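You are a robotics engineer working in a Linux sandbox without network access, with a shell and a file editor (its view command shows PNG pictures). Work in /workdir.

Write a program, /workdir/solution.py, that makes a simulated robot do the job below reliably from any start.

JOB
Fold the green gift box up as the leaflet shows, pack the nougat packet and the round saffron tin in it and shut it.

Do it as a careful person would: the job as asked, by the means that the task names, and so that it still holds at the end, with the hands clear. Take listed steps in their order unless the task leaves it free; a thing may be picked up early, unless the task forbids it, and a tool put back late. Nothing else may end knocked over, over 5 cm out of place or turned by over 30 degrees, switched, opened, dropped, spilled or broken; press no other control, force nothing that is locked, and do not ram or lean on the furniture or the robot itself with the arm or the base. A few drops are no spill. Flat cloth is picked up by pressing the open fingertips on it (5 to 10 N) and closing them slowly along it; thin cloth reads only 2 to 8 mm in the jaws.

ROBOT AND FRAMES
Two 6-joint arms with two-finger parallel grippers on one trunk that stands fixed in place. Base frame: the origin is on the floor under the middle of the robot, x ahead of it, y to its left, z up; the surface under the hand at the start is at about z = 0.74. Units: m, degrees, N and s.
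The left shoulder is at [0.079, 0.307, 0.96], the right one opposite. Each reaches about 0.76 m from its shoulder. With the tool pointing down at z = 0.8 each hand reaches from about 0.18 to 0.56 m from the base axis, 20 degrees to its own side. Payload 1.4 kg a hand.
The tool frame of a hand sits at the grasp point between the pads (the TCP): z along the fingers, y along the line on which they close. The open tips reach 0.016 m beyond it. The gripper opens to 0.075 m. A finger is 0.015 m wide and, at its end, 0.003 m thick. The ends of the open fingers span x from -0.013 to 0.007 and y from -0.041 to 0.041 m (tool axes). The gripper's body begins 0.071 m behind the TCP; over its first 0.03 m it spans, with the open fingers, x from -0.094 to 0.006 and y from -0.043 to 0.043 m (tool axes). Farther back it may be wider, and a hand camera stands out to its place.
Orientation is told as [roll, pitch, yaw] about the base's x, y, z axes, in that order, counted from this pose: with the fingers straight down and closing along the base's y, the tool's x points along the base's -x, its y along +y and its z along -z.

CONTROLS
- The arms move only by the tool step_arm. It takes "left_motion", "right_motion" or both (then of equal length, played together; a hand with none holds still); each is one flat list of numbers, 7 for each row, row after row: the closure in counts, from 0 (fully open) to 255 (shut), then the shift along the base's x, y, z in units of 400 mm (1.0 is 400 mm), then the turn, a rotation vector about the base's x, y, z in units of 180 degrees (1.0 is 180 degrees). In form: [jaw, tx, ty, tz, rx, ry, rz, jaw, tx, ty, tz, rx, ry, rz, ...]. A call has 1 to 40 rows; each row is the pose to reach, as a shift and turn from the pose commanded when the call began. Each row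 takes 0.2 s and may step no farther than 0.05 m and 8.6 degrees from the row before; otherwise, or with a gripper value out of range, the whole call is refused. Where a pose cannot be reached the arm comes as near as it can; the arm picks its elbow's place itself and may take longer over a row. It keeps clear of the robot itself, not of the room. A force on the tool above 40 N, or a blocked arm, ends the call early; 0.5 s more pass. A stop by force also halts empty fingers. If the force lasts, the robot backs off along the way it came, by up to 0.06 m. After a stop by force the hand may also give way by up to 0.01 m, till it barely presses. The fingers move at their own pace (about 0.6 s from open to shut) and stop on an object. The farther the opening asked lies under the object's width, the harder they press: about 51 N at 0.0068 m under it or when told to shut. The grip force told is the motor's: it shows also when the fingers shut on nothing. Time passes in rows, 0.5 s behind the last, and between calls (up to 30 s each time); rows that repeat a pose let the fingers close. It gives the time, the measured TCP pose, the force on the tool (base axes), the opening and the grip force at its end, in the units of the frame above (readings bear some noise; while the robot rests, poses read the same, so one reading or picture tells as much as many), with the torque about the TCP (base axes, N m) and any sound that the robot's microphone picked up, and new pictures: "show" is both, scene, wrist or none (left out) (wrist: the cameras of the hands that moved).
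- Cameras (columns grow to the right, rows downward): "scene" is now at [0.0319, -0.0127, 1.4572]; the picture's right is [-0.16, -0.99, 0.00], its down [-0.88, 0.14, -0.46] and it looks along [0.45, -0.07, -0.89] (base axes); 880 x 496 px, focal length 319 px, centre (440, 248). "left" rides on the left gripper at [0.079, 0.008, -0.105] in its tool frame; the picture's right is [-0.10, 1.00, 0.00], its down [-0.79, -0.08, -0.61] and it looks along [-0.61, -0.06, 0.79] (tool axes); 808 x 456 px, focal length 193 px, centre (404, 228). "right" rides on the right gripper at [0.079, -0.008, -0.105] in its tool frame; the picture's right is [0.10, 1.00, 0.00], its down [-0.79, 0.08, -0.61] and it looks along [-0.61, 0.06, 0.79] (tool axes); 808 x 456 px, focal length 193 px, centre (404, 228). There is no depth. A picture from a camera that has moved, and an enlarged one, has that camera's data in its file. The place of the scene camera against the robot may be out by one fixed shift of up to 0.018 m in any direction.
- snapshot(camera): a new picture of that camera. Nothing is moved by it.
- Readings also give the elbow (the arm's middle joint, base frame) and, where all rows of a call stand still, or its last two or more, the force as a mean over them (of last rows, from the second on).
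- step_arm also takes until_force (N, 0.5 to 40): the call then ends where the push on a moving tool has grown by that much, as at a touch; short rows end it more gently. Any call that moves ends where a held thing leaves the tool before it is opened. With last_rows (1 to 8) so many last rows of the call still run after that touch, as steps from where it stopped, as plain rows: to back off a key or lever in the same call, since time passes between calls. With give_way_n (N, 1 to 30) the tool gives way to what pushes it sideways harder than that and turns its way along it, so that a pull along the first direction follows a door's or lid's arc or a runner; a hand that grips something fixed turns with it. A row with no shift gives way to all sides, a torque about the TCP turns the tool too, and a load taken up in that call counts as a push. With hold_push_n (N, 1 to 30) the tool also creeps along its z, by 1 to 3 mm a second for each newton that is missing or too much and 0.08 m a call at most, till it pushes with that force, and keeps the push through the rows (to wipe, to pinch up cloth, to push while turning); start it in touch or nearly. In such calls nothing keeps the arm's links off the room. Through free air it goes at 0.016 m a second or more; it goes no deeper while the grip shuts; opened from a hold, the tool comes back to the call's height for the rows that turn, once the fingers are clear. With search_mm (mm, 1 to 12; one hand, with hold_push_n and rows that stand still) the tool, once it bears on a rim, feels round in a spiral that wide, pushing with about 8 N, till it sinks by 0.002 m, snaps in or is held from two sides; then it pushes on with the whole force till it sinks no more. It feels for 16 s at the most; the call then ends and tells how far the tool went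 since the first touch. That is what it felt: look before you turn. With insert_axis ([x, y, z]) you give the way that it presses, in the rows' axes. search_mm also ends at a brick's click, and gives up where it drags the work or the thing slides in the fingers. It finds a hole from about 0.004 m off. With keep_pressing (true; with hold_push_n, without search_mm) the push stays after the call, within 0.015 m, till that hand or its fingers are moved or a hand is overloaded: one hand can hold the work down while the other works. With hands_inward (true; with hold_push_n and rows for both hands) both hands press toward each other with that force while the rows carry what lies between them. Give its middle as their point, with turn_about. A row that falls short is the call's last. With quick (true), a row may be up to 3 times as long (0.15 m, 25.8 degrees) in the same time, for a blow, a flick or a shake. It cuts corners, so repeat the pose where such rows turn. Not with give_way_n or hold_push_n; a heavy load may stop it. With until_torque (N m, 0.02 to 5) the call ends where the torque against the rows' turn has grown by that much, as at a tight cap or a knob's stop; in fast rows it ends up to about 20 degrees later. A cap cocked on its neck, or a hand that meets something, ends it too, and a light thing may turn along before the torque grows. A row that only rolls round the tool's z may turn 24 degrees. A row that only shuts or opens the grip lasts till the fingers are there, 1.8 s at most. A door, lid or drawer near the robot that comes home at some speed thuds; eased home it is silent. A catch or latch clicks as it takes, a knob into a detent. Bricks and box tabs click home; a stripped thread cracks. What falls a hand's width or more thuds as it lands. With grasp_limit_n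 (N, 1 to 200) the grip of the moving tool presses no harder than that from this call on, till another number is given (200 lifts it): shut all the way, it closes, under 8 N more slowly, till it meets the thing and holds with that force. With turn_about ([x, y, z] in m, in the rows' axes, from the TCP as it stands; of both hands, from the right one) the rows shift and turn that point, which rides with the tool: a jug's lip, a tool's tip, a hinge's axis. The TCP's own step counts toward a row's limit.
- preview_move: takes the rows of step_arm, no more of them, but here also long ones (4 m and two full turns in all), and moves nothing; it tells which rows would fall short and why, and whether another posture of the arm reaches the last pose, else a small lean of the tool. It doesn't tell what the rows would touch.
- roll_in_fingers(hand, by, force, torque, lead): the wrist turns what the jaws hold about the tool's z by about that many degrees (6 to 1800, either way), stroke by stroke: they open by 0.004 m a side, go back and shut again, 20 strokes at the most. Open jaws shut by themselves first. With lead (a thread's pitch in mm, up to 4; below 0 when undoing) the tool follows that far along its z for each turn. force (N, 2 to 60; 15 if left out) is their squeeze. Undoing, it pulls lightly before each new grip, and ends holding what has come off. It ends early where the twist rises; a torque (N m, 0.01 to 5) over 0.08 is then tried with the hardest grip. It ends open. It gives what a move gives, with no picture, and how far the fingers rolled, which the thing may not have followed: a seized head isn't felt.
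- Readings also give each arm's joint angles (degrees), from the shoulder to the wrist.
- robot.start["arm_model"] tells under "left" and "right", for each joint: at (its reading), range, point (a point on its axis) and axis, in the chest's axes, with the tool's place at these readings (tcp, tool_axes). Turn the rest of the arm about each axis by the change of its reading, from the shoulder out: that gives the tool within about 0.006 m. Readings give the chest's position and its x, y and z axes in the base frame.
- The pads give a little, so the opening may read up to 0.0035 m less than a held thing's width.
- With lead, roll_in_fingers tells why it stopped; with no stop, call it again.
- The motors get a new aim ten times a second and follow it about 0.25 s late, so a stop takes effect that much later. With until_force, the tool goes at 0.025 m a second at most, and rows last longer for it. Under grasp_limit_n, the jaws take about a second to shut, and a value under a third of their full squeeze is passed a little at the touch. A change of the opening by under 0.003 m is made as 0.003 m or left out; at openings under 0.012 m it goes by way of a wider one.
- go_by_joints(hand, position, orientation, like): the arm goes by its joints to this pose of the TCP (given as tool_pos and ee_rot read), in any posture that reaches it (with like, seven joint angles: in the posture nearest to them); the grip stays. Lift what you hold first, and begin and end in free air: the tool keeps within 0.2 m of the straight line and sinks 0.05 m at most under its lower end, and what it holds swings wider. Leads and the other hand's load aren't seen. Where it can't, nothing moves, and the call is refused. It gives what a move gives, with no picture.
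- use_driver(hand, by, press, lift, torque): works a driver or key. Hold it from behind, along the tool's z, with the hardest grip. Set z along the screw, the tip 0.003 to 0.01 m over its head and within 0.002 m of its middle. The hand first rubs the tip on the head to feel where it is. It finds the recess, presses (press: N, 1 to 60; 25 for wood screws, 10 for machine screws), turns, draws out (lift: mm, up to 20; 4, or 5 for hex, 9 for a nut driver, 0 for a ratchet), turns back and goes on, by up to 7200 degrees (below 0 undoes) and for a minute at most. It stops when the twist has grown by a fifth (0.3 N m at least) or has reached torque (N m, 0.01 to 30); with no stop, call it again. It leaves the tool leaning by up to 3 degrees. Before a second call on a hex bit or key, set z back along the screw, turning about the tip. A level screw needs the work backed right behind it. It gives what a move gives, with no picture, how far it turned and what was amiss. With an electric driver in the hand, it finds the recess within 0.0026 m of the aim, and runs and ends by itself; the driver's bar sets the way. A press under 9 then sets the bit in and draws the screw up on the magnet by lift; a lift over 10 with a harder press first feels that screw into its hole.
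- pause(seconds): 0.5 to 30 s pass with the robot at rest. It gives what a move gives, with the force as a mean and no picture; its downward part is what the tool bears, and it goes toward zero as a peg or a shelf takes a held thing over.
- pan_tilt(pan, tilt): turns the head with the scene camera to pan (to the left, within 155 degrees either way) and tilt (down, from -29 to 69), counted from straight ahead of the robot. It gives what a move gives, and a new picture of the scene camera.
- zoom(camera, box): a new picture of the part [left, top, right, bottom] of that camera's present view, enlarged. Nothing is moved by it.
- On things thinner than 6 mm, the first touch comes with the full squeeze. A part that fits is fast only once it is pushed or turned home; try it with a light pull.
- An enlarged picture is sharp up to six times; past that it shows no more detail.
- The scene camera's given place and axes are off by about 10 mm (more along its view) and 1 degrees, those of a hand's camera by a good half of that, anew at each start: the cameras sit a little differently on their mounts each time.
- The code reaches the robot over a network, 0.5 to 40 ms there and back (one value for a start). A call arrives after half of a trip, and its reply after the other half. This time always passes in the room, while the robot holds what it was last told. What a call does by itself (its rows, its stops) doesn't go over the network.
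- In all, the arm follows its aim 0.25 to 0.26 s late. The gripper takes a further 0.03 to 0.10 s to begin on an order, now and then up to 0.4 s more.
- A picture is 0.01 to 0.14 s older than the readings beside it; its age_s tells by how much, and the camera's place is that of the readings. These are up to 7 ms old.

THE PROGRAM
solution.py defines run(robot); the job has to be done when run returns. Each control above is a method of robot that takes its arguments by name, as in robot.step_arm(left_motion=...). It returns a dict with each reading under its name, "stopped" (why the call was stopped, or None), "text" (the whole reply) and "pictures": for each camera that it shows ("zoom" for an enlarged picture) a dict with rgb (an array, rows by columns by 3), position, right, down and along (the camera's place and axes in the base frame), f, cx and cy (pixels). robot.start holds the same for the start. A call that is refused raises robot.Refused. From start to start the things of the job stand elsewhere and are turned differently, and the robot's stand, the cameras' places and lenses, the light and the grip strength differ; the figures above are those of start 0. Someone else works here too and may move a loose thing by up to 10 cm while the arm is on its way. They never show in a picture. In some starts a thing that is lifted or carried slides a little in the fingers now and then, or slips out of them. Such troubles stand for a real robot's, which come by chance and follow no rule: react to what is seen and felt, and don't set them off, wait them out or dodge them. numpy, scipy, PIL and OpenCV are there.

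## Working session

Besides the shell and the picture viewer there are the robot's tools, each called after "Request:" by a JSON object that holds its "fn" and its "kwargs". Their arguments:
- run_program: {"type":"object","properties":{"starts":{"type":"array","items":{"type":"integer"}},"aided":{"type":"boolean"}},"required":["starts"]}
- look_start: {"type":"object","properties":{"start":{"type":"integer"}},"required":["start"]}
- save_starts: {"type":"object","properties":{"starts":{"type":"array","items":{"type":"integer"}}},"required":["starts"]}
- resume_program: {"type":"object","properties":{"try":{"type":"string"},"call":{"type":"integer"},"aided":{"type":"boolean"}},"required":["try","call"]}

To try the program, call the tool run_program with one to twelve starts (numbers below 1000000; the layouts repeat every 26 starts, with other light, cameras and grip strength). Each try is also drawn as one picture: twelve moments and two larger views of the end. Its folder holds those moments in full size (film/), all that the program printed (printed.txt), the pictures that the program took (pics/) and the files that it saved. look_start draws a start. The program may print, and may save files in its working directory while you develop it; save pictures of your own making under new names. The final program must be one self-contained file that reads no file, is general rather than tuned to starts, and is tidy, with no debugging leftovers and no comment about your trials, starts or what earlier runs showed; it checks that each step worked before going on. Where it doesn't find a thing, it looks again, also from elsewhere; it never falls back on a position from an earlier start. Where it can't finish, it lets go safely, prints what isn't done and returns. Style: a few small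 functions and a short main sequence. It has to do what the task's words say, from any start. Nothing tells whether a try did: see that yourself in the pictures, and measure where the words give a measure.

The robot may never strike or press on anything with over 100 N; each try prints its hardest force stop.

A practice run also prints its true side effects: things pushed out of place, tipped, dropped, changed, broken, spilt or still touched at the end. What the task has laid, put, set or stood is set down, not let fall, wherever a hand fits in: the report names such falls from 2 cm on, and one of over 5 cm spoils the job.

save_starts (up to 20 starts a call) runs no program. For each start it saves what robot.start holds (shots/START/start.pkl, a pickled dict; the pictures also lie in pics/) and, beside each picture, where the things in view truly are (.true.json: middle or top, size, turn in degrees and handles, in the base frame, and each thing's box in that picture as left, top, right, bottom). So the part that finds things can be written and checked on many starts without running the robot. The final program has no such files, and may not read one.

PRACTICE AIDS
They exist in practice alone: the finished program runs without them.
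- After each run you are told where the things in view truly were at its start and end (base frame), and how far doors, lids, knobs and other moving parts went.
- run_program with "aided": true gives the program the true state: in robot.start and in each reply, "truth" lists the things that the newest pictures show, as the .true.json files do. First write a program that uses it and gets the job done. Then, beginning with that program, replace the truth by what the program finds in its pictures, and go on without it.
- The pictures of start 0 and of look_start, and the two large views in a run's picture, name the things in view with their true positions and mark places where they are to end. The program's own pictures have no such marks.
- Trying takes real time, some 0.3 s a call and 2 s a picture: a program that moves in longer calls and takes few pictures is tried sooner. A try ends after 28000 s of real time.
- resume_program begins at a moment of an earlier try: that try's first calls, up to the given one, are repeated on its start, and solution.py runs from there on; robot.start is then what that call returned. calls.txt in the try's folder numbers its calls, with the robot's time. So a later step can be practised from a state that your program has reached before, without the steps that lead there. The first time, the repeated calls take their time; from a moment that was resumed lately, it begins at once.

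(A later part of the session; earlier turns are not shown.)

```bash
cd /workdir && for s in 4 8 15; do echo "== $s"; cat runs/110_start$s/log.txt | cut -c1-220; done; ls src dev; wc -l src/* dev/h.py dev/x1.py dev/s3.py
```

```text
== 4
L2 find_blank n109 moved(-80,-35)0 box(5,5,0)-0 | 
L3 calibrate n110 moved(2,-2)0 box(3,8,0)-0 | 
shot left (-60, 60, 130, 10, 0, 0) 254
shot left (0, 90, 130, 25, 5, 80) 283
shot left (-30, 30, 130, 20, 20, 40) 256
L8 calibrate n109 moved(0,0)0 box(3,8,0)-0 | 
cal left [-0.2 -0.7  0.5  2.2  0.3 -1.5] [ 2.9 -4.7 -3.2] [ 0.5 -0.3  0.2]
cal right [0. 0. 0. 0. 0. 0.] [0. 0. 0.] [0. 0. 0.]
res [0.1 0.5 0.1 0.3 0.4 0.4] [0.6 0.2 0.6]
L15 slide n323 moved(-39,-20)-3 box(8,1,1)-1 | 
L20 slide n345 moved(-26,-14)-4 box(7,1,1)-0 | 
L25 slide n345 moved(-18,-9)-4 box(7,1,1)-0 | 
L30 slide n347 moved(-14,-6)-4 box(8,1,1)-0 | 
L31 calibrate n347 moved(0,0)0 box(8,1,1)-0 | 
shot left (0, 90, 130, 25, 5, 80) 282
shot left (-30, 30, 130, 20, 20, 40) 255
shot left (0, 0, 110, 50, -10, -30) 218
shot left (-20, 20, 110, 50, 30, -30) 215
shot left (-40, 160, 110, 65, 25, -20) 249
shot left (-100, 160, 110, 0, 20, -30) 268
shot left (-40, 80, 70, -10, 10, -30) 233
shot left (80, 180, 90, -10, 30, 90) 220
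shot left (-20, 40, 70, 20, 30, 120) 189
shot left (40, 100, 110, 40, 25, 110) 307
shot left (60, 120, 90, 40, -10, 90) 313
shot left (30, 90, 70, 30, -5, 70) 280
shot right (0, 90, 130, 25, 5, 80) 287
shot right (-30, 30, 130, 20, 20, 40) 271
shot right (0, 0, 110, 50, -10, -30) 218
shot right (-20, 20, 110, 50, 30, -30) 238
shot right (-40, 160, 110, 65, 25, -20) 277
shot right (-100, 160, 110, 0, 20, -30) 276
shot right (-40, 80, 70, -10, 10, -30) 250
shot right (80, 180, 90, -10, 30, 90) 222
shot right (-20, 40, 70, 20, 30, 120) 188
shot right (40, 100, 110, 40, 25, 110) 303
shot right (60, 120, 90, 40, -10, 90) 327
shot right (30, 90, 70, 30, -5, 70) 286
L58 calibrate n347 moved(0,0)0 box(8,1,1)-0 | 
cal left [-1.9 -0.5  0.9  1.4 -0.2 -1.6] [ 2.5 -4.6 -5.1] [ 0.6 -0.   0.2]
cal right [ 1.1 -0.7  1.3 -2.3 -0.9  1.6] [2.1 4.2 0.8] [ 0.5  0.6 -0. ]
res [1.3 1.3 1.2 0.9 0.8 1.2] [2.  1.7 2.8 1.3 3.4 2.3 1.2 1.5 2.1 1.9 1.4 1.1 1.2 1.  1.8 1.9 3.2 1.9 1.6 1.8 2.6 0.7 0.9 1.6]
L59 setup n350 moved(0,0)-0 box(5,-9,1)-1 | 
== setup 59 226s
== 8
L2 find_blank n323 moved(75,54)-0 box(0,16,0)0 | 
L3 calibrate n333 moved(-1,0)-0 box(0,16,0)0 | l(2,2,0) w0
shot left (-60, 60, 130, 10, 0, 0) 273
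shot left (0, 90, 130, 25, 5, 80) 282
shot left (-30, 30, 130, 20, 20, 40) 270
L8 calibrate n332 moved(0,0)-0 box(0,16,0)0 | l(-1,0,-1) w0
cal left [0.1 0.5 0.6 1.9 0.1 1.4] [-0.9  3.8  9.8] [-0.  -0.5 -0.2]
cal right [0. 0. 0. 0. 0. 0.] [0. 0. 0.] [0. 0. 0.]
res [0.6 0.2 0.4 0.3 0.5 0.3] [0.6 0.5 0.9]
L15 slide n343 moved(4,17)2 box(12,1,1)1 | 
L20 slide n347 moved(1,4)3 box(12,1,1)0 | 
L21 calibrate n344 moved(0,0)-0 box(12,1,1)0 | 
shot left (0, 90, 130, 25, 5, 80) 286
shot left (-30, 30, 130, 20, 20, 40) 270
shot left (0, 0, 110, 50, -10, -30) 206
shot left (-20, 20, 110, 50, 30, -30) 213
shot left (-40, 160, 110, 65, 25, -20) 245
shot left (-100, 160, 110, 0, 20, -30) 260
shot left (-40, 80, 70, -10, 10, -30) 213
shot left (80, 180, 90, -10, 30, 90) 200
shot left (-20, 40, 70, 20, 30, 120) 178
shot left (40, 100, 110, 40, 25, 110) 285
shot left (60, 120, 90, 40, -10, 90) 303
shot left (30, 90, 70, 30, -5, 70) 274
shot right (0, 90, 130, 25, 5, 80) 298
shot right (-30, 30, 130, 20, 20, 40) 261
shot right (0, 0, 110, 50, -10, -30) 224
shot right (-20, 20, 110, 50, 30, -30) 237
shot right (-40, 160, 110, 65, 25, -20) 277
shot right (-100, 160, 110, 0, 20, -30) 285
shot right (-40, 80, 70, -10, 10, -30) 239
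shot right (80, 180, 90, -10, 30, 90) 243
shot right (-20, 40, 70, 20, 30, 120) 211
shot right (40, 100, 110, 40, 25, 110) 308
shot right (60, 120, 90, 40, -10, 90) 337
shot right (30, 90, 70, 30, -5, 70) 277
L48 calibrate n347 moved(0,0)0 box(12,1,1)0 | 
cal left [-1.  -0.2  0.5  2.2 -0.1  1.8] [-1.1  2.  14.8] [-0.3 -0.1 -0.1]
cal right [ 0.4 -0.1  0.8  0.9  0.5 -0.6] [ 13.8   0.7 -10.5] [ 0.9  0.  -0.1]
res [0.9 1.  1.2 0.6 0.7 1. ] [1.5 1.2 2.1 0.9 2.  1.6 0.8 1.  1.8 1.3 1.2 1.2 2.2 1.  1.8 1.6 2.1 1.3 1.8 0.8 3.3 1.2 1.2 1.8]
L49 setup n345 moved(0,0)-0 box(10,-3,1)-1 | 
== setup 49 180s
== 15
L2 find_blank n117 moved(65,10)-0 box(10,10,0)0 | 
L3 calibrate n117 moved(-1,-7)0 box(11,17,0)-0 | 
shot left (-60, 60, 130, 10, 0, 0) 261
shot left (0, 90, 130, 25, 5, 80) 276
shot left (-30, 30, 130, 20, 20, 40) 260
L8 calibrate n112 moved(0,0)0 box(11,17,0)-0 | 
cal left [-0.6  0.6 -1.1 -0.6 -1.9  0.5] [2.4 1.7 0.4] [-0.2 -0.8 -0.1]
cal right [0. 0. 0. 0. 0. 0.] [0. 0. 0.] [0. 0. 0.]
res [0.1 0.1 0.6 0.3 0.5 0.2] [0.7 0.8 0.6]
L15 slide n351 moved(12,7)2 box(-7,3,0)1 | 
L20 slide n351 moved(1,2)2 box(-7,4,1)1 | 
L21 calibrate n348 moved(0,0)-0 box(-7,4,1)1 | 
shot left (0, 90, 130, 25, 5, 80) 217
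shot left (-30, 30, 130, 20, 20, 40) 227
shot left (0, 0, 110, 50, -10, -30) 160
shot left (-20, 20, 110, 50, 30, -30) 209
shot left (-40, 160, 110, 65, 25, -20) 234
shot left (-100, 160, 110, 0, 20, -30) 249
shot left (-40, 80, 70, -10, 10, -30) 211
shot left (80, 180, 90, -10, 30, 90) 210
shot left (-20, 40, 70, 20, 30, 120) 165
shot left (40, 100, 110, 40, 25, 110) 289
shot left (60, 120, 90, 40, -10, 90) 288
shot left (30, 90, 70, 30, -5, 70) 263
shot right (0, 90, 130, 25, 5, 80) 240
shot right (-30, 30, 130, 20, 20, 40) 228
shot right (0, 0, 110, 50, -10, -30) 152
shot right (-20, 20, 110, 50, 30, -30) 214
shot right (-40, 160, 110, 65, 25, -20) 262
shot right (-100, 160, 110, 0, 20, -30) 298
shot right (-40, 80, 70, -10, 10, -30) 210
shot right (80, 180, 90, -10, 30, 90) 189
shot right (-20, 40, 70, 20, 30, 120) 143
shot right (40, 100, 110, 40, 25, 110) 269
shot right (60, 120, 90, 40, -10, 90) 323
shot right (30, 90, 70, 30, -5, 70) 234
L48 calibrate n351 moved(0,0)0 box(-7,4,1)1 | 
cal left [-1.1 -0.  -0.4 -1.4 -2.1  0.9] [2.1 1.2 2.4] [-0.3 -0.5 -0.1]
cal right [ 0.4 -0.4  0.7 -3.   1.5 -5.5] [ 4.6  2.3 -6.8] [ 0.7 -0.1 -0.3]
res [0.9 1.  1.1 0.7 0.9 0.9] [0.9 2.  2.7 1.5 2.5 1.2 1.  1.2 1.3 1.  1.7 0.7 1.1 2.  1.6 1.8 1.6 1.  1.4 0.8 1.5 1.9 1.2 1.1]
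L49 setup n349 moved(0,0)0 box(-8,2,1)-0 | 
== setup 49 180s
dev:
cal.py
cal2.py
col.py
col2.py
crop.py
design.py
dry.py
e1.py
e2.py
e3.py
e4.py
e5.py
e6.py
fr.py
g.py
h.py
kin.py
lay.py
lib0.py
lib1.py
lib2.py
m.py
s1.py
s1_old.py
s1_v2.py
s2.py
s3.py
scan.py
v1.py
vis0.py
x1.py
x1_click.py
x1_front.py
x1_left.py

src:
a_arm.py
b_card.py
c_see.py
d_find.py
e_fold.py
  290 src/a_arm.py
   52 src/b_card.py
  121 src/c_see.py
  113 src/d_find.py
  283 src/e_fold.py
   70 dev/h.py
   36 dev/x1.py
   91 dev/s3.py
 1056 total
```

```bash
cd /workdir && cat src/a_arm.py
```

```text
import contextlib
import re

import cv2
import numpy as np
from scipy.ndimage import map_coordinates
from scipy.optimize import least_squares

# Lengths are in mm. The box frame has its origin under the middle of the box's floor, x toward
# the lid, y to the left and z up. Hand poses are written for the left hand and mirrored for the right.
LEFT, RIGHT = 1, -1
NAME = {LEFT: 'left', RIGHT: 'right'}
TABLE = 740.0
STIFFNESS = np.array([80, 80, 80, 10, 10, 10]) * 1000.0
EASY_POSTURE = np.radians([0, 30, 80, 30, 90, 0])
# Spheres (x, y, z, radius) that wrap the hand, in tool axes.
HAND_SPHERES = np.array([[0, 30, 0, 15], [0, -30, 0, 15], [-75, 28, -72, 25], [-75, -28, -72, 25], [-20, 28, -72, 25],
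                         [-20, -28, -72, 25], [-44, 0, -135, 42], [30, 0, -130, 25], [95, 0, -115, 36]])


class Failed(Exception):
    """A step did not work."""


def turn(vector):
    return cv2.Rodrigues(np.asarray(vector, float))[0]


def turn_vector(matrix):
    return cv2.Rodrigues(matrix)[0].ravel()


def rx(deg): return turn([np.radians(deg), 0, 0])
def ry(deg): return turn([0, np.radians(deg), 0])
def rz(deg): return turn([0, 0, np.radians(deg)])
def sin(deg): return np.sin(np.radians(deg))
def cos(deg): return np.cos(np.radians(deg))


def aim(lean=0, pitch=0, yaw=0):
    """Tool axes: the hand leans outward and toward the robot; at yaw 90 the jaws close along x."""
    return rx(-lean) @ ry(-pitch) @ rz(-yaw) @ np.diag([-1.0, 1, -1])


class Pose:
    """A fingertip's place, the tool's axes, the opening, which tip (1, -1, 0 for midway) and the force to exert."""

    def __init__(self, p, axes, gap=0, tip=0, force=(0, 0, 0), grip=False):
        self.p, self.axes, self.gap, self.tip = np.array(p, float), axes, gap, tip
        self.force, self.grip = np.array(force, float), grip

    def but(self, by=0, **changes):
        return Pose(**{**vars(self), 'p': self.p + by, **changes})

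    def slack(self):
        return self.but(force=(0, 0, 0))

    def back(self, distance):
        return self.slack().but(by=-distance * self.axes[:, 2])

    def turned(self, matrix, about):
        return self.but(p=about + matrix @ (self.p - about), axes=matrix @ self.axes)

    def toward(self, other, t):
        def mix(a, b): return a + t * (b - a)
        axes = turn(t * turn_vector(other.axes @ self.axes.T)) @ self.axes
        return Pose(mix(self.p, other.p), axes, mix(self.gap, other.gap), mix(self.tip, other.tip),
                    mix(self.force, other.force), other.grip)

    def rows_to(self, other, step):
        angle = np.degrees(np.linalg.norm(turn_vector(other.axes @ self.axes.T)))
        return max(np.linalg.norm(other.p - self.p) / step, angle / min(6, step / 2 + 1),
                   np.linalg.norm(other.force - self.force) / 2.5, abs(other.gap - self.gap) / 15)

    def offset(self):
        return np.array([1.5, self.tip * (self.gap / 2 + 1), 16])

    def jaw(self):
        return 255 if self.grip else int(round(255 * (1 - np.clip(self.gap, 0, 75) / 75)))


class Arm:
    """Kinematics of one arm, and the joint angles that it was last sent to."""

    def __init__(self, start, side):
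        model, used = start['arm_model'][NAME[side]], [0, 1, 3, 4, 5, 6]
        chest = np.array(start['chest position'])
        self.side, self.name = side, NAME[side]
        self.at, self.limits = np.radians(model['at'])[used], np.radians(model['range'])[used]
        self.points = (np.array(model['point'])[used] + chest) * 1000
        self.axes = np.array([a / np.linalg.norm(a) for a in np.array(model['axis'])[used]])
        self.tcp, self.tool = (np.array(model['tcp']) + chest) * 1000, turn(turn_vector(np.array(model['tool_axes']).T))
        self.error = np.zeros(6)
        self.sent, self.wanted, self.lead, self.pose = self.read(start), self.read(start), np.zeros(6), None
        self.target = np.r_[self.sent, 0]

    def read(self, reply):
        return np.radians(np.delete(reply[self.name + '_joint angles'], 2))

    def forward(self, q):
        """TCP, tool axes, Jacobian and a point on each joint's axis."""
        rot, shift, axes, points = np.eye(3), np.zeros(3), [], []
        for axis, point, angle in zip(self.axes, self.points, q - self.at):
            axes.append(rot @ axis)
            points.append(rot @ point + shift)
            rot = rot @ turn(axis * angle)
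            shift = points[-1] - rot @ point
        tcp, axes, points = rot @ self.tcp + shift, np.array(axes), np.array(points)
        return tcp, rot @ self.tool, np.vstack([np.cross(axes, tcp - points).T, axes.T]), points

    def inverse(self, tcp, axes, q):
        """Joint readings that truly put the tool there, or None."""
        weight = np.array([1, 1, 1, 200, 200, 200])
        for q in (q, EASY_POSTURE):
            for _ in range(40):
                p, rot, jac, _ = self.forward(q + self.error)
                miss, jac = np.r_[tcp - p, turn_vector(axes @ rot.T)] * weight, jac * weight[:, None]
                if np.linalg.norm(miss) < 0.05:
                    return q
                step = np.linalg.solve(jac.T @ jac + 30 * np.eye(6), jac.T @ miss)
                q = np.clip(q + step * min(1, 0.4 / np.abs(step).max()), *self.limits.T)
        return None

    def lag(self, q):
        """How far each joint trails its command; the shoulder's friction grows with the arm's reach."""
        joints = self.forward(q)[3]
        elbow, wrist = (joints[[2, 4]] - joints[1])[:, :2] @ (joints[4] - joints[1])[:2] / np.linalg.norm((joints[4] - joints[1])[:2])
        return np.radians([0.3, 0.35 + abs(0.00105 * elbow + 0.00175 * wrist), 0.75, 0.8, 0.88, 0.75])

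    def rows_to(self, q):
        (p0, r0), (p1, r1) = self.forward(self.sent)[:2], self.forward(q)[:2]
        return int(max(np.linalg.norm(p1 - p0) / 45, np.linalg.norm(turn_vector(r1 @ r0.T)) / np.radians(7.8))) + 1

    def spheres(self, q):
        tcp, rot, _, j = self.forward(q)
        links = [j[4], j[3], (2 * j[3] + j[2]) / 3, (j[3] + 2 * j[2]) / 3, j[2]]
        return np.vstack([tcp + HAND_SPHERES[:, :3] @ rot.T, links]), np.r_[HAND_SPHERES[:, 3], 50, 59, 50, 50, 60]


class Rig:
    """Moves both arms through poses given in the box frame, allowing for their soft, sticky joints."""

    def __init__(self, robot):
        self.robot, self.reply = robot, robot.start
        self.arms = {side: Arm(robot.start, side) for side in NAME}
        self.origin, self.yaw, self.folds, self.scene = np.array([370, 130, TABLE]), 0.0, {}, None

    def frame(self, side):
        return rz(self.yaw) @ np.diag([1.0, side, 1])

    def expect(self, side=0, **angles):
        """Note the angles at which creases should now stand; side 0 is for those in the middle."""
        self.folds.update({(side, panel.replace('_', ' ')): angle for panel, angle in angles.items()})

    def in_room(self, side, place, axes, gap=0):
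        """The pose for a place in the base frame."""
        return Pose(self.frame(side).T @ (place - self.origin), rz(-side * self.yaw) @ axes, gap)

    def tool(self, side, pose):
        frame = self.frame(side)
        return self.origin + frame @ (pose.p - pose.axes @ pose.offset()), frame @ pose.axes @ np.diag([1.0, side, 1])

    def pose_of(self, side, q, like):
        tcp, rot = self.arms[side].forward(q + self.arms[side].error)[:2]
        axes = self.frame(side).T @ rot @ np.diag([1.0, side, 1])
        return like.but(p=self.frame(side).T @ (tcp - self.origin) + axes @ like.offset(), axes=axes)

    def tip(self, side):
        """Where the fingertip is by the readings."""
        arm = self.arms[side]
        return self.pose_of(side, arm.read(self.reply), arm.pose).p

    def at(self, side):
        return self.arms[side].pose

    def set_box(self, origin, yaw):
        self.origin, self.yaw = np.array(origin, float), yaw
        for side, arm in self.arms.items():
            arm.pose = arm.pose and self.pose_of(side, arm.wanted, arm.pose)

    def solve(self, side, pose, q):
        q = self.arms[side].inverse(*self.tool(side, pose), q)
        if q is None:
            raise Failed('the %s hand cannot reach %s' % (NAME[side], pose.p.round()))
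        return q

    def plan(self, paths, step, swing):
        """Joint angles and poses, row by row, for hands that keep in step; with swing, the first pose is reached by the joints."""
        rows = {side: [(self.arms[side].wanted, self.at(side))] for side in paths}
        for index, goals in enumerate(zip(*paths.values())):
            legs = [(side, goal, *rows[side][-1]) for side, goal in zip(paths, goals)]
            if swing and index == 0:
                changes = [self.solve(side, goal, q) - q for side, goal, q, _ in legs]
                count = int(np.degrees(np.abs(changes).max()) / 4) + 1
                for (side, goal, q, _), change in zip(legs, changes):
                    rows[side] += [(q + change * (i + 1) / count, goal) for i in range(count)]
                continue
            count = int(max(last.rows_to(goal, step) for _, goal, _, last in legs)) + 1
            for side, goal, q, last in legs:
                for i in range(count):
                    between = last.toward(goal, (i + 1) / count)
                    q = self.solve(side, between, q)
                    rows[side].append((q, between))
        return {side: plan[1:] for side, plan in rows.items()}

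    def targets(self, side, rows):
        """Joint targets that lead the wanted ones by the friction's lag and by the force to exert."""
        arm, out = self.arms[side], []
        for q, pose in rows:
            arm.lead = np.clip(arm.lead + (q - arm.wanted) / np.radians(0.15), -1, 1)
            arm.wanted, arm.pose = q, pose
            push = arm.forward(q + arm.error)[2][:3].T @ self.frame(side) @ pose.force / STIFFNESS
            target = np.clip(q + arm.lag(q) * arm.lead + push, arm.limits[:, 0] + 0.005, arm.limits[:, 1] - 0.005)
            arm.target = np.r_[target, pose.jaw()]
            out.append(arm.target)
        return out

    def send(self, targets, options):
        """One call with the first of the targets (rows of {side: joints and jaw}); gives those that remain."""
        starts = {side: self.arms[side].forward(self.arms[side].sent)[:2] for side in targets[0]}
        motions, done = {side: [] for side in starts}, [0]
        while done[-1] < len(targets) and len(done) <= 40:
            row = targets[done[-1]]
            parts = max(self.arms[side].rows_to(target[:6]) for side, target in row.items())
            for side, target in row.items():
                arm, (p0, r0) = self.arms[side], starts[side]
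                arm.sent = arm.sent + (target[:6] - arm.sent) / parts
                p, r = arm.forward(arm.sent)[:2]
                motions[side] += [target[6], *((p - p0) / 400), *(turn_vector(r @ r0.T) / np.pi)]
            done.append(done[-1] + (parts == 1))
        self.reply = self.robot.step_arm(**{NAME[s] + '_motion': [float(v) for v in m] for s, m in motions.items()}, **options)
        stopped = self.reply['stopped'] or ''.join(line for line in self.reply['text'].split('\n') if 'out of reach' in line)
        if 'left the tool' in stopped:
            for arm in self.arms.values():
                arm.sent = arm.read(self.reply)
            still = {side: arm.target for side, arm in self.arms.items()}
            return [{**still, **row} for row in targets[done[int(re.search(r'row (\d+)', stopped).group(1)) - 1]:]]
        if stopped:
            for side in NAME:
                self.restart(side)
            raise Failed('a move ended early: ' + stopped)
        return targets[done[-1]:]

    def move(self, paths, step=12, swing=False, hold=1, **options):
        """Run one hand or both ({side: pose or poses}) along straight lines, step mm a row."""
        plans = self.plan({side: p if isinstance(p, list) else [p] for side, p in paths.items()}, step, swing)
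        targets = [dict(zip(plans, row)) for row in zip(*[self.targets(side, plan) for side, plan in plans.items()])]
        targets += targets[-1:] * hold
        while targets:
            targets = self.send(targets, options)

    def restart(self, side):
        """Command the arm to where it is, so that later moves count from a known pose."""
        arm, now = self.arms[side], self.reply
        arm.sent, arm.wanted, arm.lead = arm.read(now), arm.read(now), np.zeros(6)
        arm.pose = self.pose_of(side, arm.wanted, arm.pose.slack())
        arm.target = np.r_[arm.sent, arm.pose.jaw()]
        with contextlib.suppress(self.robot.Refused):
            self.reply = self.robot.go_by_joints(hand=arm.name, position=now[arm.name + '_tool_pos'],
                                                 orientation=now[arm.name + '_ee_rot'], like=now[arm.name + '_joint angles'])

    def width(self, side):
        return self.reply[NAME[side] + '_grip_width'] * 1000

    def room(self, paths):
        """Least slack (mm or degrees) along the paths: to joint limits, the trunk and the other arm."""
        slack, spheres = [], {s: [a.spheres(a.wanted)] for s, a in self.arms.items()}
        for side, poses in paths.items():
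            arm, q, spheres[side] = self.arms[side], EASY_POSTURE, []
            for pose in poses:
                q = arm.inverse(*self.tool(side, pose), q)
                if q is None:
                    return -99
                slack.append(3 * np.degrees(np.abs(arm.limits - q[:, None]).min()))
                centres, radii = arm.spheres(q)
                spheres[side].append((centres, radii))
                slack.append((np.linalg.norm(np.maximum(centres[:, [0, 2]] - [160, 875], 0), axis=1) - radii).min())
        slack += [(np.linalg.norm(a[:, None] - b, axis=2) - ra[:, None] - rb).min()
                  for a, ra in spheres[LEFT] for b, rb in spheres[RIGHT]]
        return min(slack)

    def choose(self, paths_for, choices, enough=20):
        """The first of the choices whose paths leave enough room, else the roomiest."""
        rooms = []
        for choice in choices:
            rooms.append(self.room(paths_for(choice)))
            if rooms[-1] >= enough:
                break
        return choices[int(np.argmax(rooms))]
```

```bash
cd /workdir && cat src/b_card.py src/c_see.py src/d_find.py
```

```text
# The left half of the flat blank. Each panel: parent, a point on its crease, the turn that folds it, outline.
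PANELS = {
    'floor': (None, None, None, [(-56.5, 0), (-56.5, 93), (56.5, 93), (56.5, 0)]),
    'front': ('floor', (-56.5, 0), ry, [(-105.5, 0), (-106.5, 4.5), (-110, 9), (-116, 11), (-116, 91.5), (-56.5, 91.5), (-56.5, 0)]),
    'back': ('floor', (56.5, 0), lambda a: ry(-a), [(56.5, 0), (56.5, 91.5), (116, 91.5), (116, 0)]),
    'lid': ('back', (116, 0), lambda a: ry(-a), [(116, 0), (116, 83.5), (226.5, 83.5), (226.5, 0)]),
    'tuck': ('lid', (226.5, 0), lambda a: ry(-a), [(226.5, 0), (226.5, 78), (259, 78), (267, 76.4), (274, 71.5), (279, 64.5), (280.5, 56.5), (280.5, 0)]),
    'front ear': ('front', (0, 90), rx, [(-114.5, 90), (-112, 118), (-99, 144), (-62, 144), (-58.8, 141), (-58.8, 90)]),
    'back ear': ('back', (0, 90), rx, [(58.8, 90), (58.8, 141), (62, 144), (99, 144), (112, 118), (114.5, 90)]),
    'outer': ('floor', (0, 93), rx, [(-58, 93), (-58.3, 152), (58.3, 152), (58, 93)]),
    'top': ('outer', (0, 152), rx, [(-58.3, 152), (-54.5, 159), (54.5, 159), (58.3, 152)]),
    'inner': ('top', (0, 159), rx, [(-54.3, 159), (-51, 218.5), (51, 218.5), (54.3, 159)]),
    'wing': ('lid', (0, 82), rx, [(119, 82), (121.8, 93.6), (128.7, 105), (138.7, 115.3), (151.5, 124.7), (166, 133.1), (203.3, 133.1), (220.3, 82)]),
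}


def placed(panel, angles):
    """The turn and shift that take a panel from the flat blank to its place, with its creases at these angles."""
    parent, crease, fold, _ = PANELS[panel]
    if parent is None:
        return np.eye(3), np.zeros(3)
    (rot, shift), own, crease = placed(parent, angles), fold(angles.get(panel, 0)), np.array([*crease, 1.5])
    return rot @ own, shift + rot @ (crease - own @ crease)


def on(panel, angles, x, y, z=1.5):
    rot, shift = placed(panel, angles)
    return shift + rot @ [x, y, z]


def finger_points():
    """Points on the edges of the shut fingers, in tool axes from between their tips."""
    d = np.arange(0, 69, 1.5)
    wide = np.interp(d, [0, 10, 30, 45, 55, 68], [-5.5, -14.5, -36.5, -51.5, -65.5, -95])
    thick = np.interp(d, [0, 25, 68], [2, 7, 28])
    return np.vstack([np.c_[5.5 + t * (wide - 5.5), sign * (thick + t * (2.5 - thick)), -d]
                      for t in np.linspace(0, 1, 9) for sign in (1, -1)])


FINGER = finger_points()


def behind(panel, angles, x, y, axes, face=-1):
    """Shut fingers with their tips at (x, y) of a panel, just touching its outer (-1) or inner (1) face."""
    rot, shift = placed(panel, angles)
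    points = FINGER @ axes.T @ rot + [x, y, 0]
    outline = np.float32(PANELS[panel][3])
    over = [cv2.pointPolygonTest(outline, (float(p[0]), abs(float(p[1]))), False) >= 0 for p in points]
    depth = 1.5 + (-face * points[over, 2]).max()
    return Pose(shift + rot @ [x, y, 1.5 + face * depth], axes)



SHARED = ('front', 'back', 'lid', 'tuck')
CREASES = [(0, p) for p in SHARED] + [(s, p) for s in NAME for p in PANELS if p not in SHARED + ('floor',)]
RIMS = {panel: np.vstack([np.linspace(a, b, int(np.hypot(*np.subtract(b, a)) / 5) + 1, endpoint=False)
                          for a, b in zip(corners, corners[1:] + corners[:1])]) for panel, (*_, corners) in PANELS.items()}


def half(folds, side):
    return {panel: angle for (s, panel), angle in folds.items() if s in (0, side)}


class View:
    """A picture, how green and how much like the table each pixel is, and the camera."""

    def __init__(self, picture, camera=None):
        self.rgb = cv2.GaussianBlur(picture['rgb'].astype(np.float32), (0, 0), 0.8)
        red, green = self.rgb[..., 0], self.rgb[..., 1]
        hue = (green - red) / (green + red + 12)
        self.green = np.clip((hue - 0.02) / 0.1, 0, 1)
        self.bare = np.float32((hue < -0.04) | (hue < 0.04) & (red > 150))
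        self.f, self.centre = picture['f'], np.array([picture['cx'], picture['cy']]) - 0.5
        axes = turn(turn_vector(np.array([picture[k] for k in ('right', 'down', 'along')]).T))
        self.place, self.axes = camera or (np.array(picture['position']) * 1000, axes)

    def project(self, points):
        local = (points - self.place) @ self.axes
        return self.centre + self.f * local[..., :2] / np.maximum(local[..., 2:], 10)

    def at_height(self, pixels, z):
        rays = np.insert((pixels - self.centre) / self.f, 2, 1, axis=-1) @ self.axes.T
        return self.place + rays * (z - self.place[2]) / rays[..., 2:]

    def rims(self, origin, yaw, folds):
        """Pixels along the rim of each panel's near face."""
        out = []
        for side in NAME:
            frame, angles = rz(yaw) @ np.diag([1.0, side, 1]), half(folds, side)
            for panel, rim in RIMS.items():
                rot, shift = placed(panel, angles)
                rot, shift = frame @ rot, origin + frame @ shift
                out.append(self.project(shift + rim @ rot[:, :2].T + 3 * rot[:, 2] * ((self.place - shift) @ rot[:, 2] > 1.5)))
        return out

    def shape(self, rims, shrink=1):
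        mask = np.zeros(np.array(self.green.shape) // shrink, np.float32)
        for rim in rims:
            cv2.fillPoly(mask, [np.int32(rim * 16 / shrink)], 1, shift=4)
        return mask


def sample(image, pixels):
    return map_coordinates(image, [pixels[..., 1], pixels[..., 0]], order=1)


def match_edges(view, rims, reach):
    """For the rim points on the card's outline: their indices, outward normals and the way to the edge in the picture."""
    points, mask = np.vstack(rims), view.shape(rims)
    normals = np.vstack([np.roll(rim, 1, 0) - np.roll(rim, -1, 0) for rim in rims])[:, ::-1] * [1, -1]
    normals /= np.linalg.norm(normals, axis=1, keepdims=True) + 1e-9
    covered = sample(mask, points[:, None] + np.array([-7, -3, 3, 7])[:, None] * normals[:, None]) @ [1, 1, -1, -1]
    index = np.flatnonzero(np.abs(covered) > 1.8)
    normals, steps = normals[index] * np.sign(covered[index, None]), np.arange(-reach - 4.5, reach + 4.6, 0.5)
    lines = points[index, None] + steps[:, None] * normals[:, None]
    green, bare, steps = sample(view.green, lines), sample(view.bare, lines), steps[9:-9]
    score = (green[:, 7:-11] - green[:, 11:-7]) * green[:, 3:-15] * bare[:, 18:]
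    best = (score * np.exp(-0.5 * (steps / reach) ** 2)).argmax(1)
    found = score[np.arange(len(best)), best] > 0.25
    return index[found], normals[found], steps[best[found]]


def fit_edges(view, rims_for, spread, reaches):
    """The small changes, of about this spread, that lay rims_for(changes) on the picture, and how many points agree."""
    x = np.zeros(len(spread))
    for reach in reaches:
        rims = rims_for(x * spread)
        index, normals, way = match_edges(view, rims, reach)
        slopes = np.array([((np.vstack(rims_for((x + d) * spread)) - np.vstack(rims))[index] * normals).sum(1) / 1e-3
                           for d in 1e-3 * np.eye(len(x))]).T
        step = np.zeros(len(x))
        for scale in np.geomspace(reach, 0.5 + reach / 8, 6):
            weighted = slopes.T / (scale ** 2 + (way - slopes @ step) ** 2) / 4
            step = np.linalg.solve(weighted @ slopes + np.eye(len(x)), weighted @ way - x)
        x += step
    return x * spread, int((np.abs(way - slopes @ step) < 1.2).sum())


def search_box(view, origin, yaw, folds):
    """The place and turn at which the card's shape best covers the green of the picture."""
    seen = cv2.resize(view.green - view.bare, None, fx=0.25, fy=0.25, interpolation=cv2.INTER_AREA)
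    for turns in (range(-40, 41, 8), range(-6, 7, 2)):
        tries = []
        for change in turns:
            shape = view.shape(view.rims(origin, yaw + change, folds), 4)
            template = (2 * shape - cv2.dilate(shape, np.ones((7, 7))))
            scores = cv2.matchTemplate(np.pad(seen, 50), template, cv2.TM_CCORR)
            tries.append(cv2.minMaxLoc(scores)[1::2] + (change,))
        _, spot, change = max(tries)
        origin, yaw = view.at_height(view.project(origin) + 4 * (np.array(spot) - 50), TABLE), yaw + change
    return origin, yaw


def fit_box(view, origin, yaw, folds):
    """Place, turn and folds of the box, and how many points agree."""
    def state(x):
        return origin + [*x[:2], 0], yaw + x[2], {**folds, **{c: folds[c] + d for c, d in zip(loose, x[3:])}}
    loose = [c for c in CREASES if c in folds]
    x, count = fit_edges(view, lambda x: view.rims(*state(x)), np.r_[10, 10, 4, [6] * len(loose)], (24, 16, 10, 6, 4, 2))
    return count, *state(x)


def fit_camera(view, origin, yaw):
    """Correct the view's camera by the flat blank; gives how many points agree."""
    place, axes = view.place, view.axes

    def rims_for(x):
        view.place, view.axes = place + x[:3], turn(x[3:]) @ axes
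        return view.rims(origin, yaw, {})
    x, count = fit_edges(view, rims_for, np.r_[[15] * 3, [0.06] * 3], (36, 28, 20, 12, 8, 5, 3, 2))
    rims_for(x)
    return count


# Hand poses (fingertip, then lean, pitch and yaw) from which a hand's camera sees the flat blank.
VIEWS = [(-60, 60, 130, 10, 0, 0), (0, 90, 130, 25, 5, 80), (-30, 30, 130, 20, 20, 40), (0, 0, 110, 50, -10, -30),
         (-20, 20, 110, 50, 30, -30), (-40, 160, 110, 65, 25, -20), (-100, 160, 110, 0, 20, -30), (-40, 80, 70, -10, 10, -30),
         (80, 180, 90, -10, 30, 90), (-20, 40, 70, 20, 30, 120), (40, 100, 110, 40, 25, 110), (60, 120, 90, 40, -10, 90),
         (30, 90, 70, 30, -5, 70)]
PARK = {LEFT: [350, 400, 930], RIGHT: [350, -160, 930]}


def park(rig, *sides):
    rig.move({s: rig.in_room(s, PARK[s], aim(20, 10, 20), rig.at(s).gap if rig.at(s) else 0) for s in sides}, swing=True)


def glance(rig, place, width):
    """An enlarged picture of the scene camera."""
    middle, size = rig.scene.project(place), rig.scene.f * width / np.array([1660, 2945])
    reply = rig.robot.zoom(camera='scene', box=[int(v) for v in (*(middle - size), *(middle + size))])
    return View(reply['pictures']['zoom'], (rig.scene.place, rig.scene.axes))


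def starts_for(rig, view):
    return (rig.origin, rig.yaw), search_box(view, rig.origin, rig.yaw, rig.folds)


def look(rig, view=None):
    """Measure where the box is and how it is folded."""
    view = view or glance(rig, rig.origin + [75, 0, 0], 780)
    count, origin, yaw, folds = max((fit_box(view, *start, rig.folds) for start in starts_for(rig, view)), key=lambda fit: fit[0])
    LOOKED(rig, view, count, origin, yaw, folds)  #D
    if count < 50:
        raise Failed('the box is not to be seen')
    rig.set_box(origin, yaw)
    rig.folds = folds
    return view


def camera_on_blank(rig, view):
    """How many points agree, and the camera's place and axes in the frame of the flat blank."""
    fits, given = [], (view.place, view.axes)
    for origin, yaw in starts_for(rig, view):
        view.place, view.axes = given
        fits.append((fit_camera(view, origin, yaw), rz(-yaw) @ (view.place - origin), rz(-yaw) @ view.axes))
    return max(fits, key=lambda fit: fit[0])


def shoot(rig, side, where):
    """The joint readings, the camera's nominal mount and its true place over the blank, or None."""
    arm, pose = rig.arms[side], Pose(where[:3], aim(*where[3:]))
    if rig.room({side: [pose]}) < 8:
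        return None
    rig.move({side: pose}, swing=True, hold=2, show='wrist')
    view, q = View(rig.reply['pictures'][arm.name]), arm.read(rig.reply)
    tcp, rot = arm.forward(q)[:2]
    shift, tilt = rot.T @ (view.place - tcp), rot.T @ view.axes
    tcp, rot = arm.forward(q + arm.error)[:2]
    view.place, view.axes = tcp + rot @ shift, rot @ tilt
    count, place, axes = camera_on_blank(rig, view)
    LOG('shot', NAME[side], where, count)  #D
    return (side, q, shift, tilt, place, axes) if count > 110 else None


def fit_arms(rig, shots):
    """Find the errors of the joints and camera mounts, and the blank's true place, that explain the shots."""
    spread = np.r_[20, 20, 1.5, np.tile(np.r_[[0.045] * 6, [5] * 3, [0.01] * 3], 2)]

    def unpack(x):
        x = x * spread
        return rig.origin + [*x[:2], 0], rig.yaw + x[2], {LEFT: x[3:15], RIGHT: x[15:]}

    def misses(x):
        (origin, yaw, errors), out = unpack(x), [x]
        for side, q, shift, tilt, place, axes in shots:
            tcp, rot = rig.arms[side].forward(q + errors[side][:6])[:2]
            out += [tcp + rot @ (shift + errors[side][6:9]) - origin - rz(yaw) @ place,
                    230 * turn_vector(rot @ turn(errors[side][9:]) @ tilt @ (rz(yaw) @ axes).T)]
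        return np.concatenate(out)
    fit = least_squares(misses, np.zeros(len(spread)), loss='soft_l1', f_scale=2)
    origin, yaw, errors = unpack(fit.x)
    for side, arm in rig.arms.items():
        arm.error = errors[side][:6]
        LOG('cal', NAME[side], np.degrees(arm.error), errors[side][6:9], np.degrees(errors[side][9:]))  #D
    LOG('res', np.sqrt((fit.fun[27:].reshape(-1, 6) ** 2).mean(0)), np.abs(fit.fun[27:].reshape(-1, 6)).max(1))  #D
    pickle.dump(shots, open('shots%d.pkl' % len(shots), 'wb'))  #D
    rig.set_box(origin, yaw)


def calibrate(rig, sides, views):
    """Learn the arms' errors and the scene camera's place from the flat blank, which must lie still meanwhile."""
    look(rig)
    for _ in range(3):
        before, shots = rig.origin, []
        for side in sides:
            shots += filter(None, [shoot(rig, side, where) for where in views])
            park(rig, side)
        view = look(rig)
        if np.linalg.norm(rig.origin - before) < 2 and len(shots) > 0.6 * len(sides) * len(views):
            break
    else:
        raise Failed('the hands cannot get a steady view of the blank')
    _, place, axes = camera_on_blank(rig, view)
    fit_arms(rig, shots)
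    rig.scene.place, rig.scene.axes = rig.origin + rz(rig.yaw) @ place, rz(rig.yaw) @ axes


def find_blank(rig):
    park(rig, LEFT, RIGHT)
    for pan in (0, 25, -25):
        rig.scene = View(rig.robot.pan_tilt(pan=pan, tilt=62)['pictures']['scene'])
        with contextlib.suppress(Failed):
            look(rig, rig.scene)
            return
    raise Failed('the blank is not to be seen')
```

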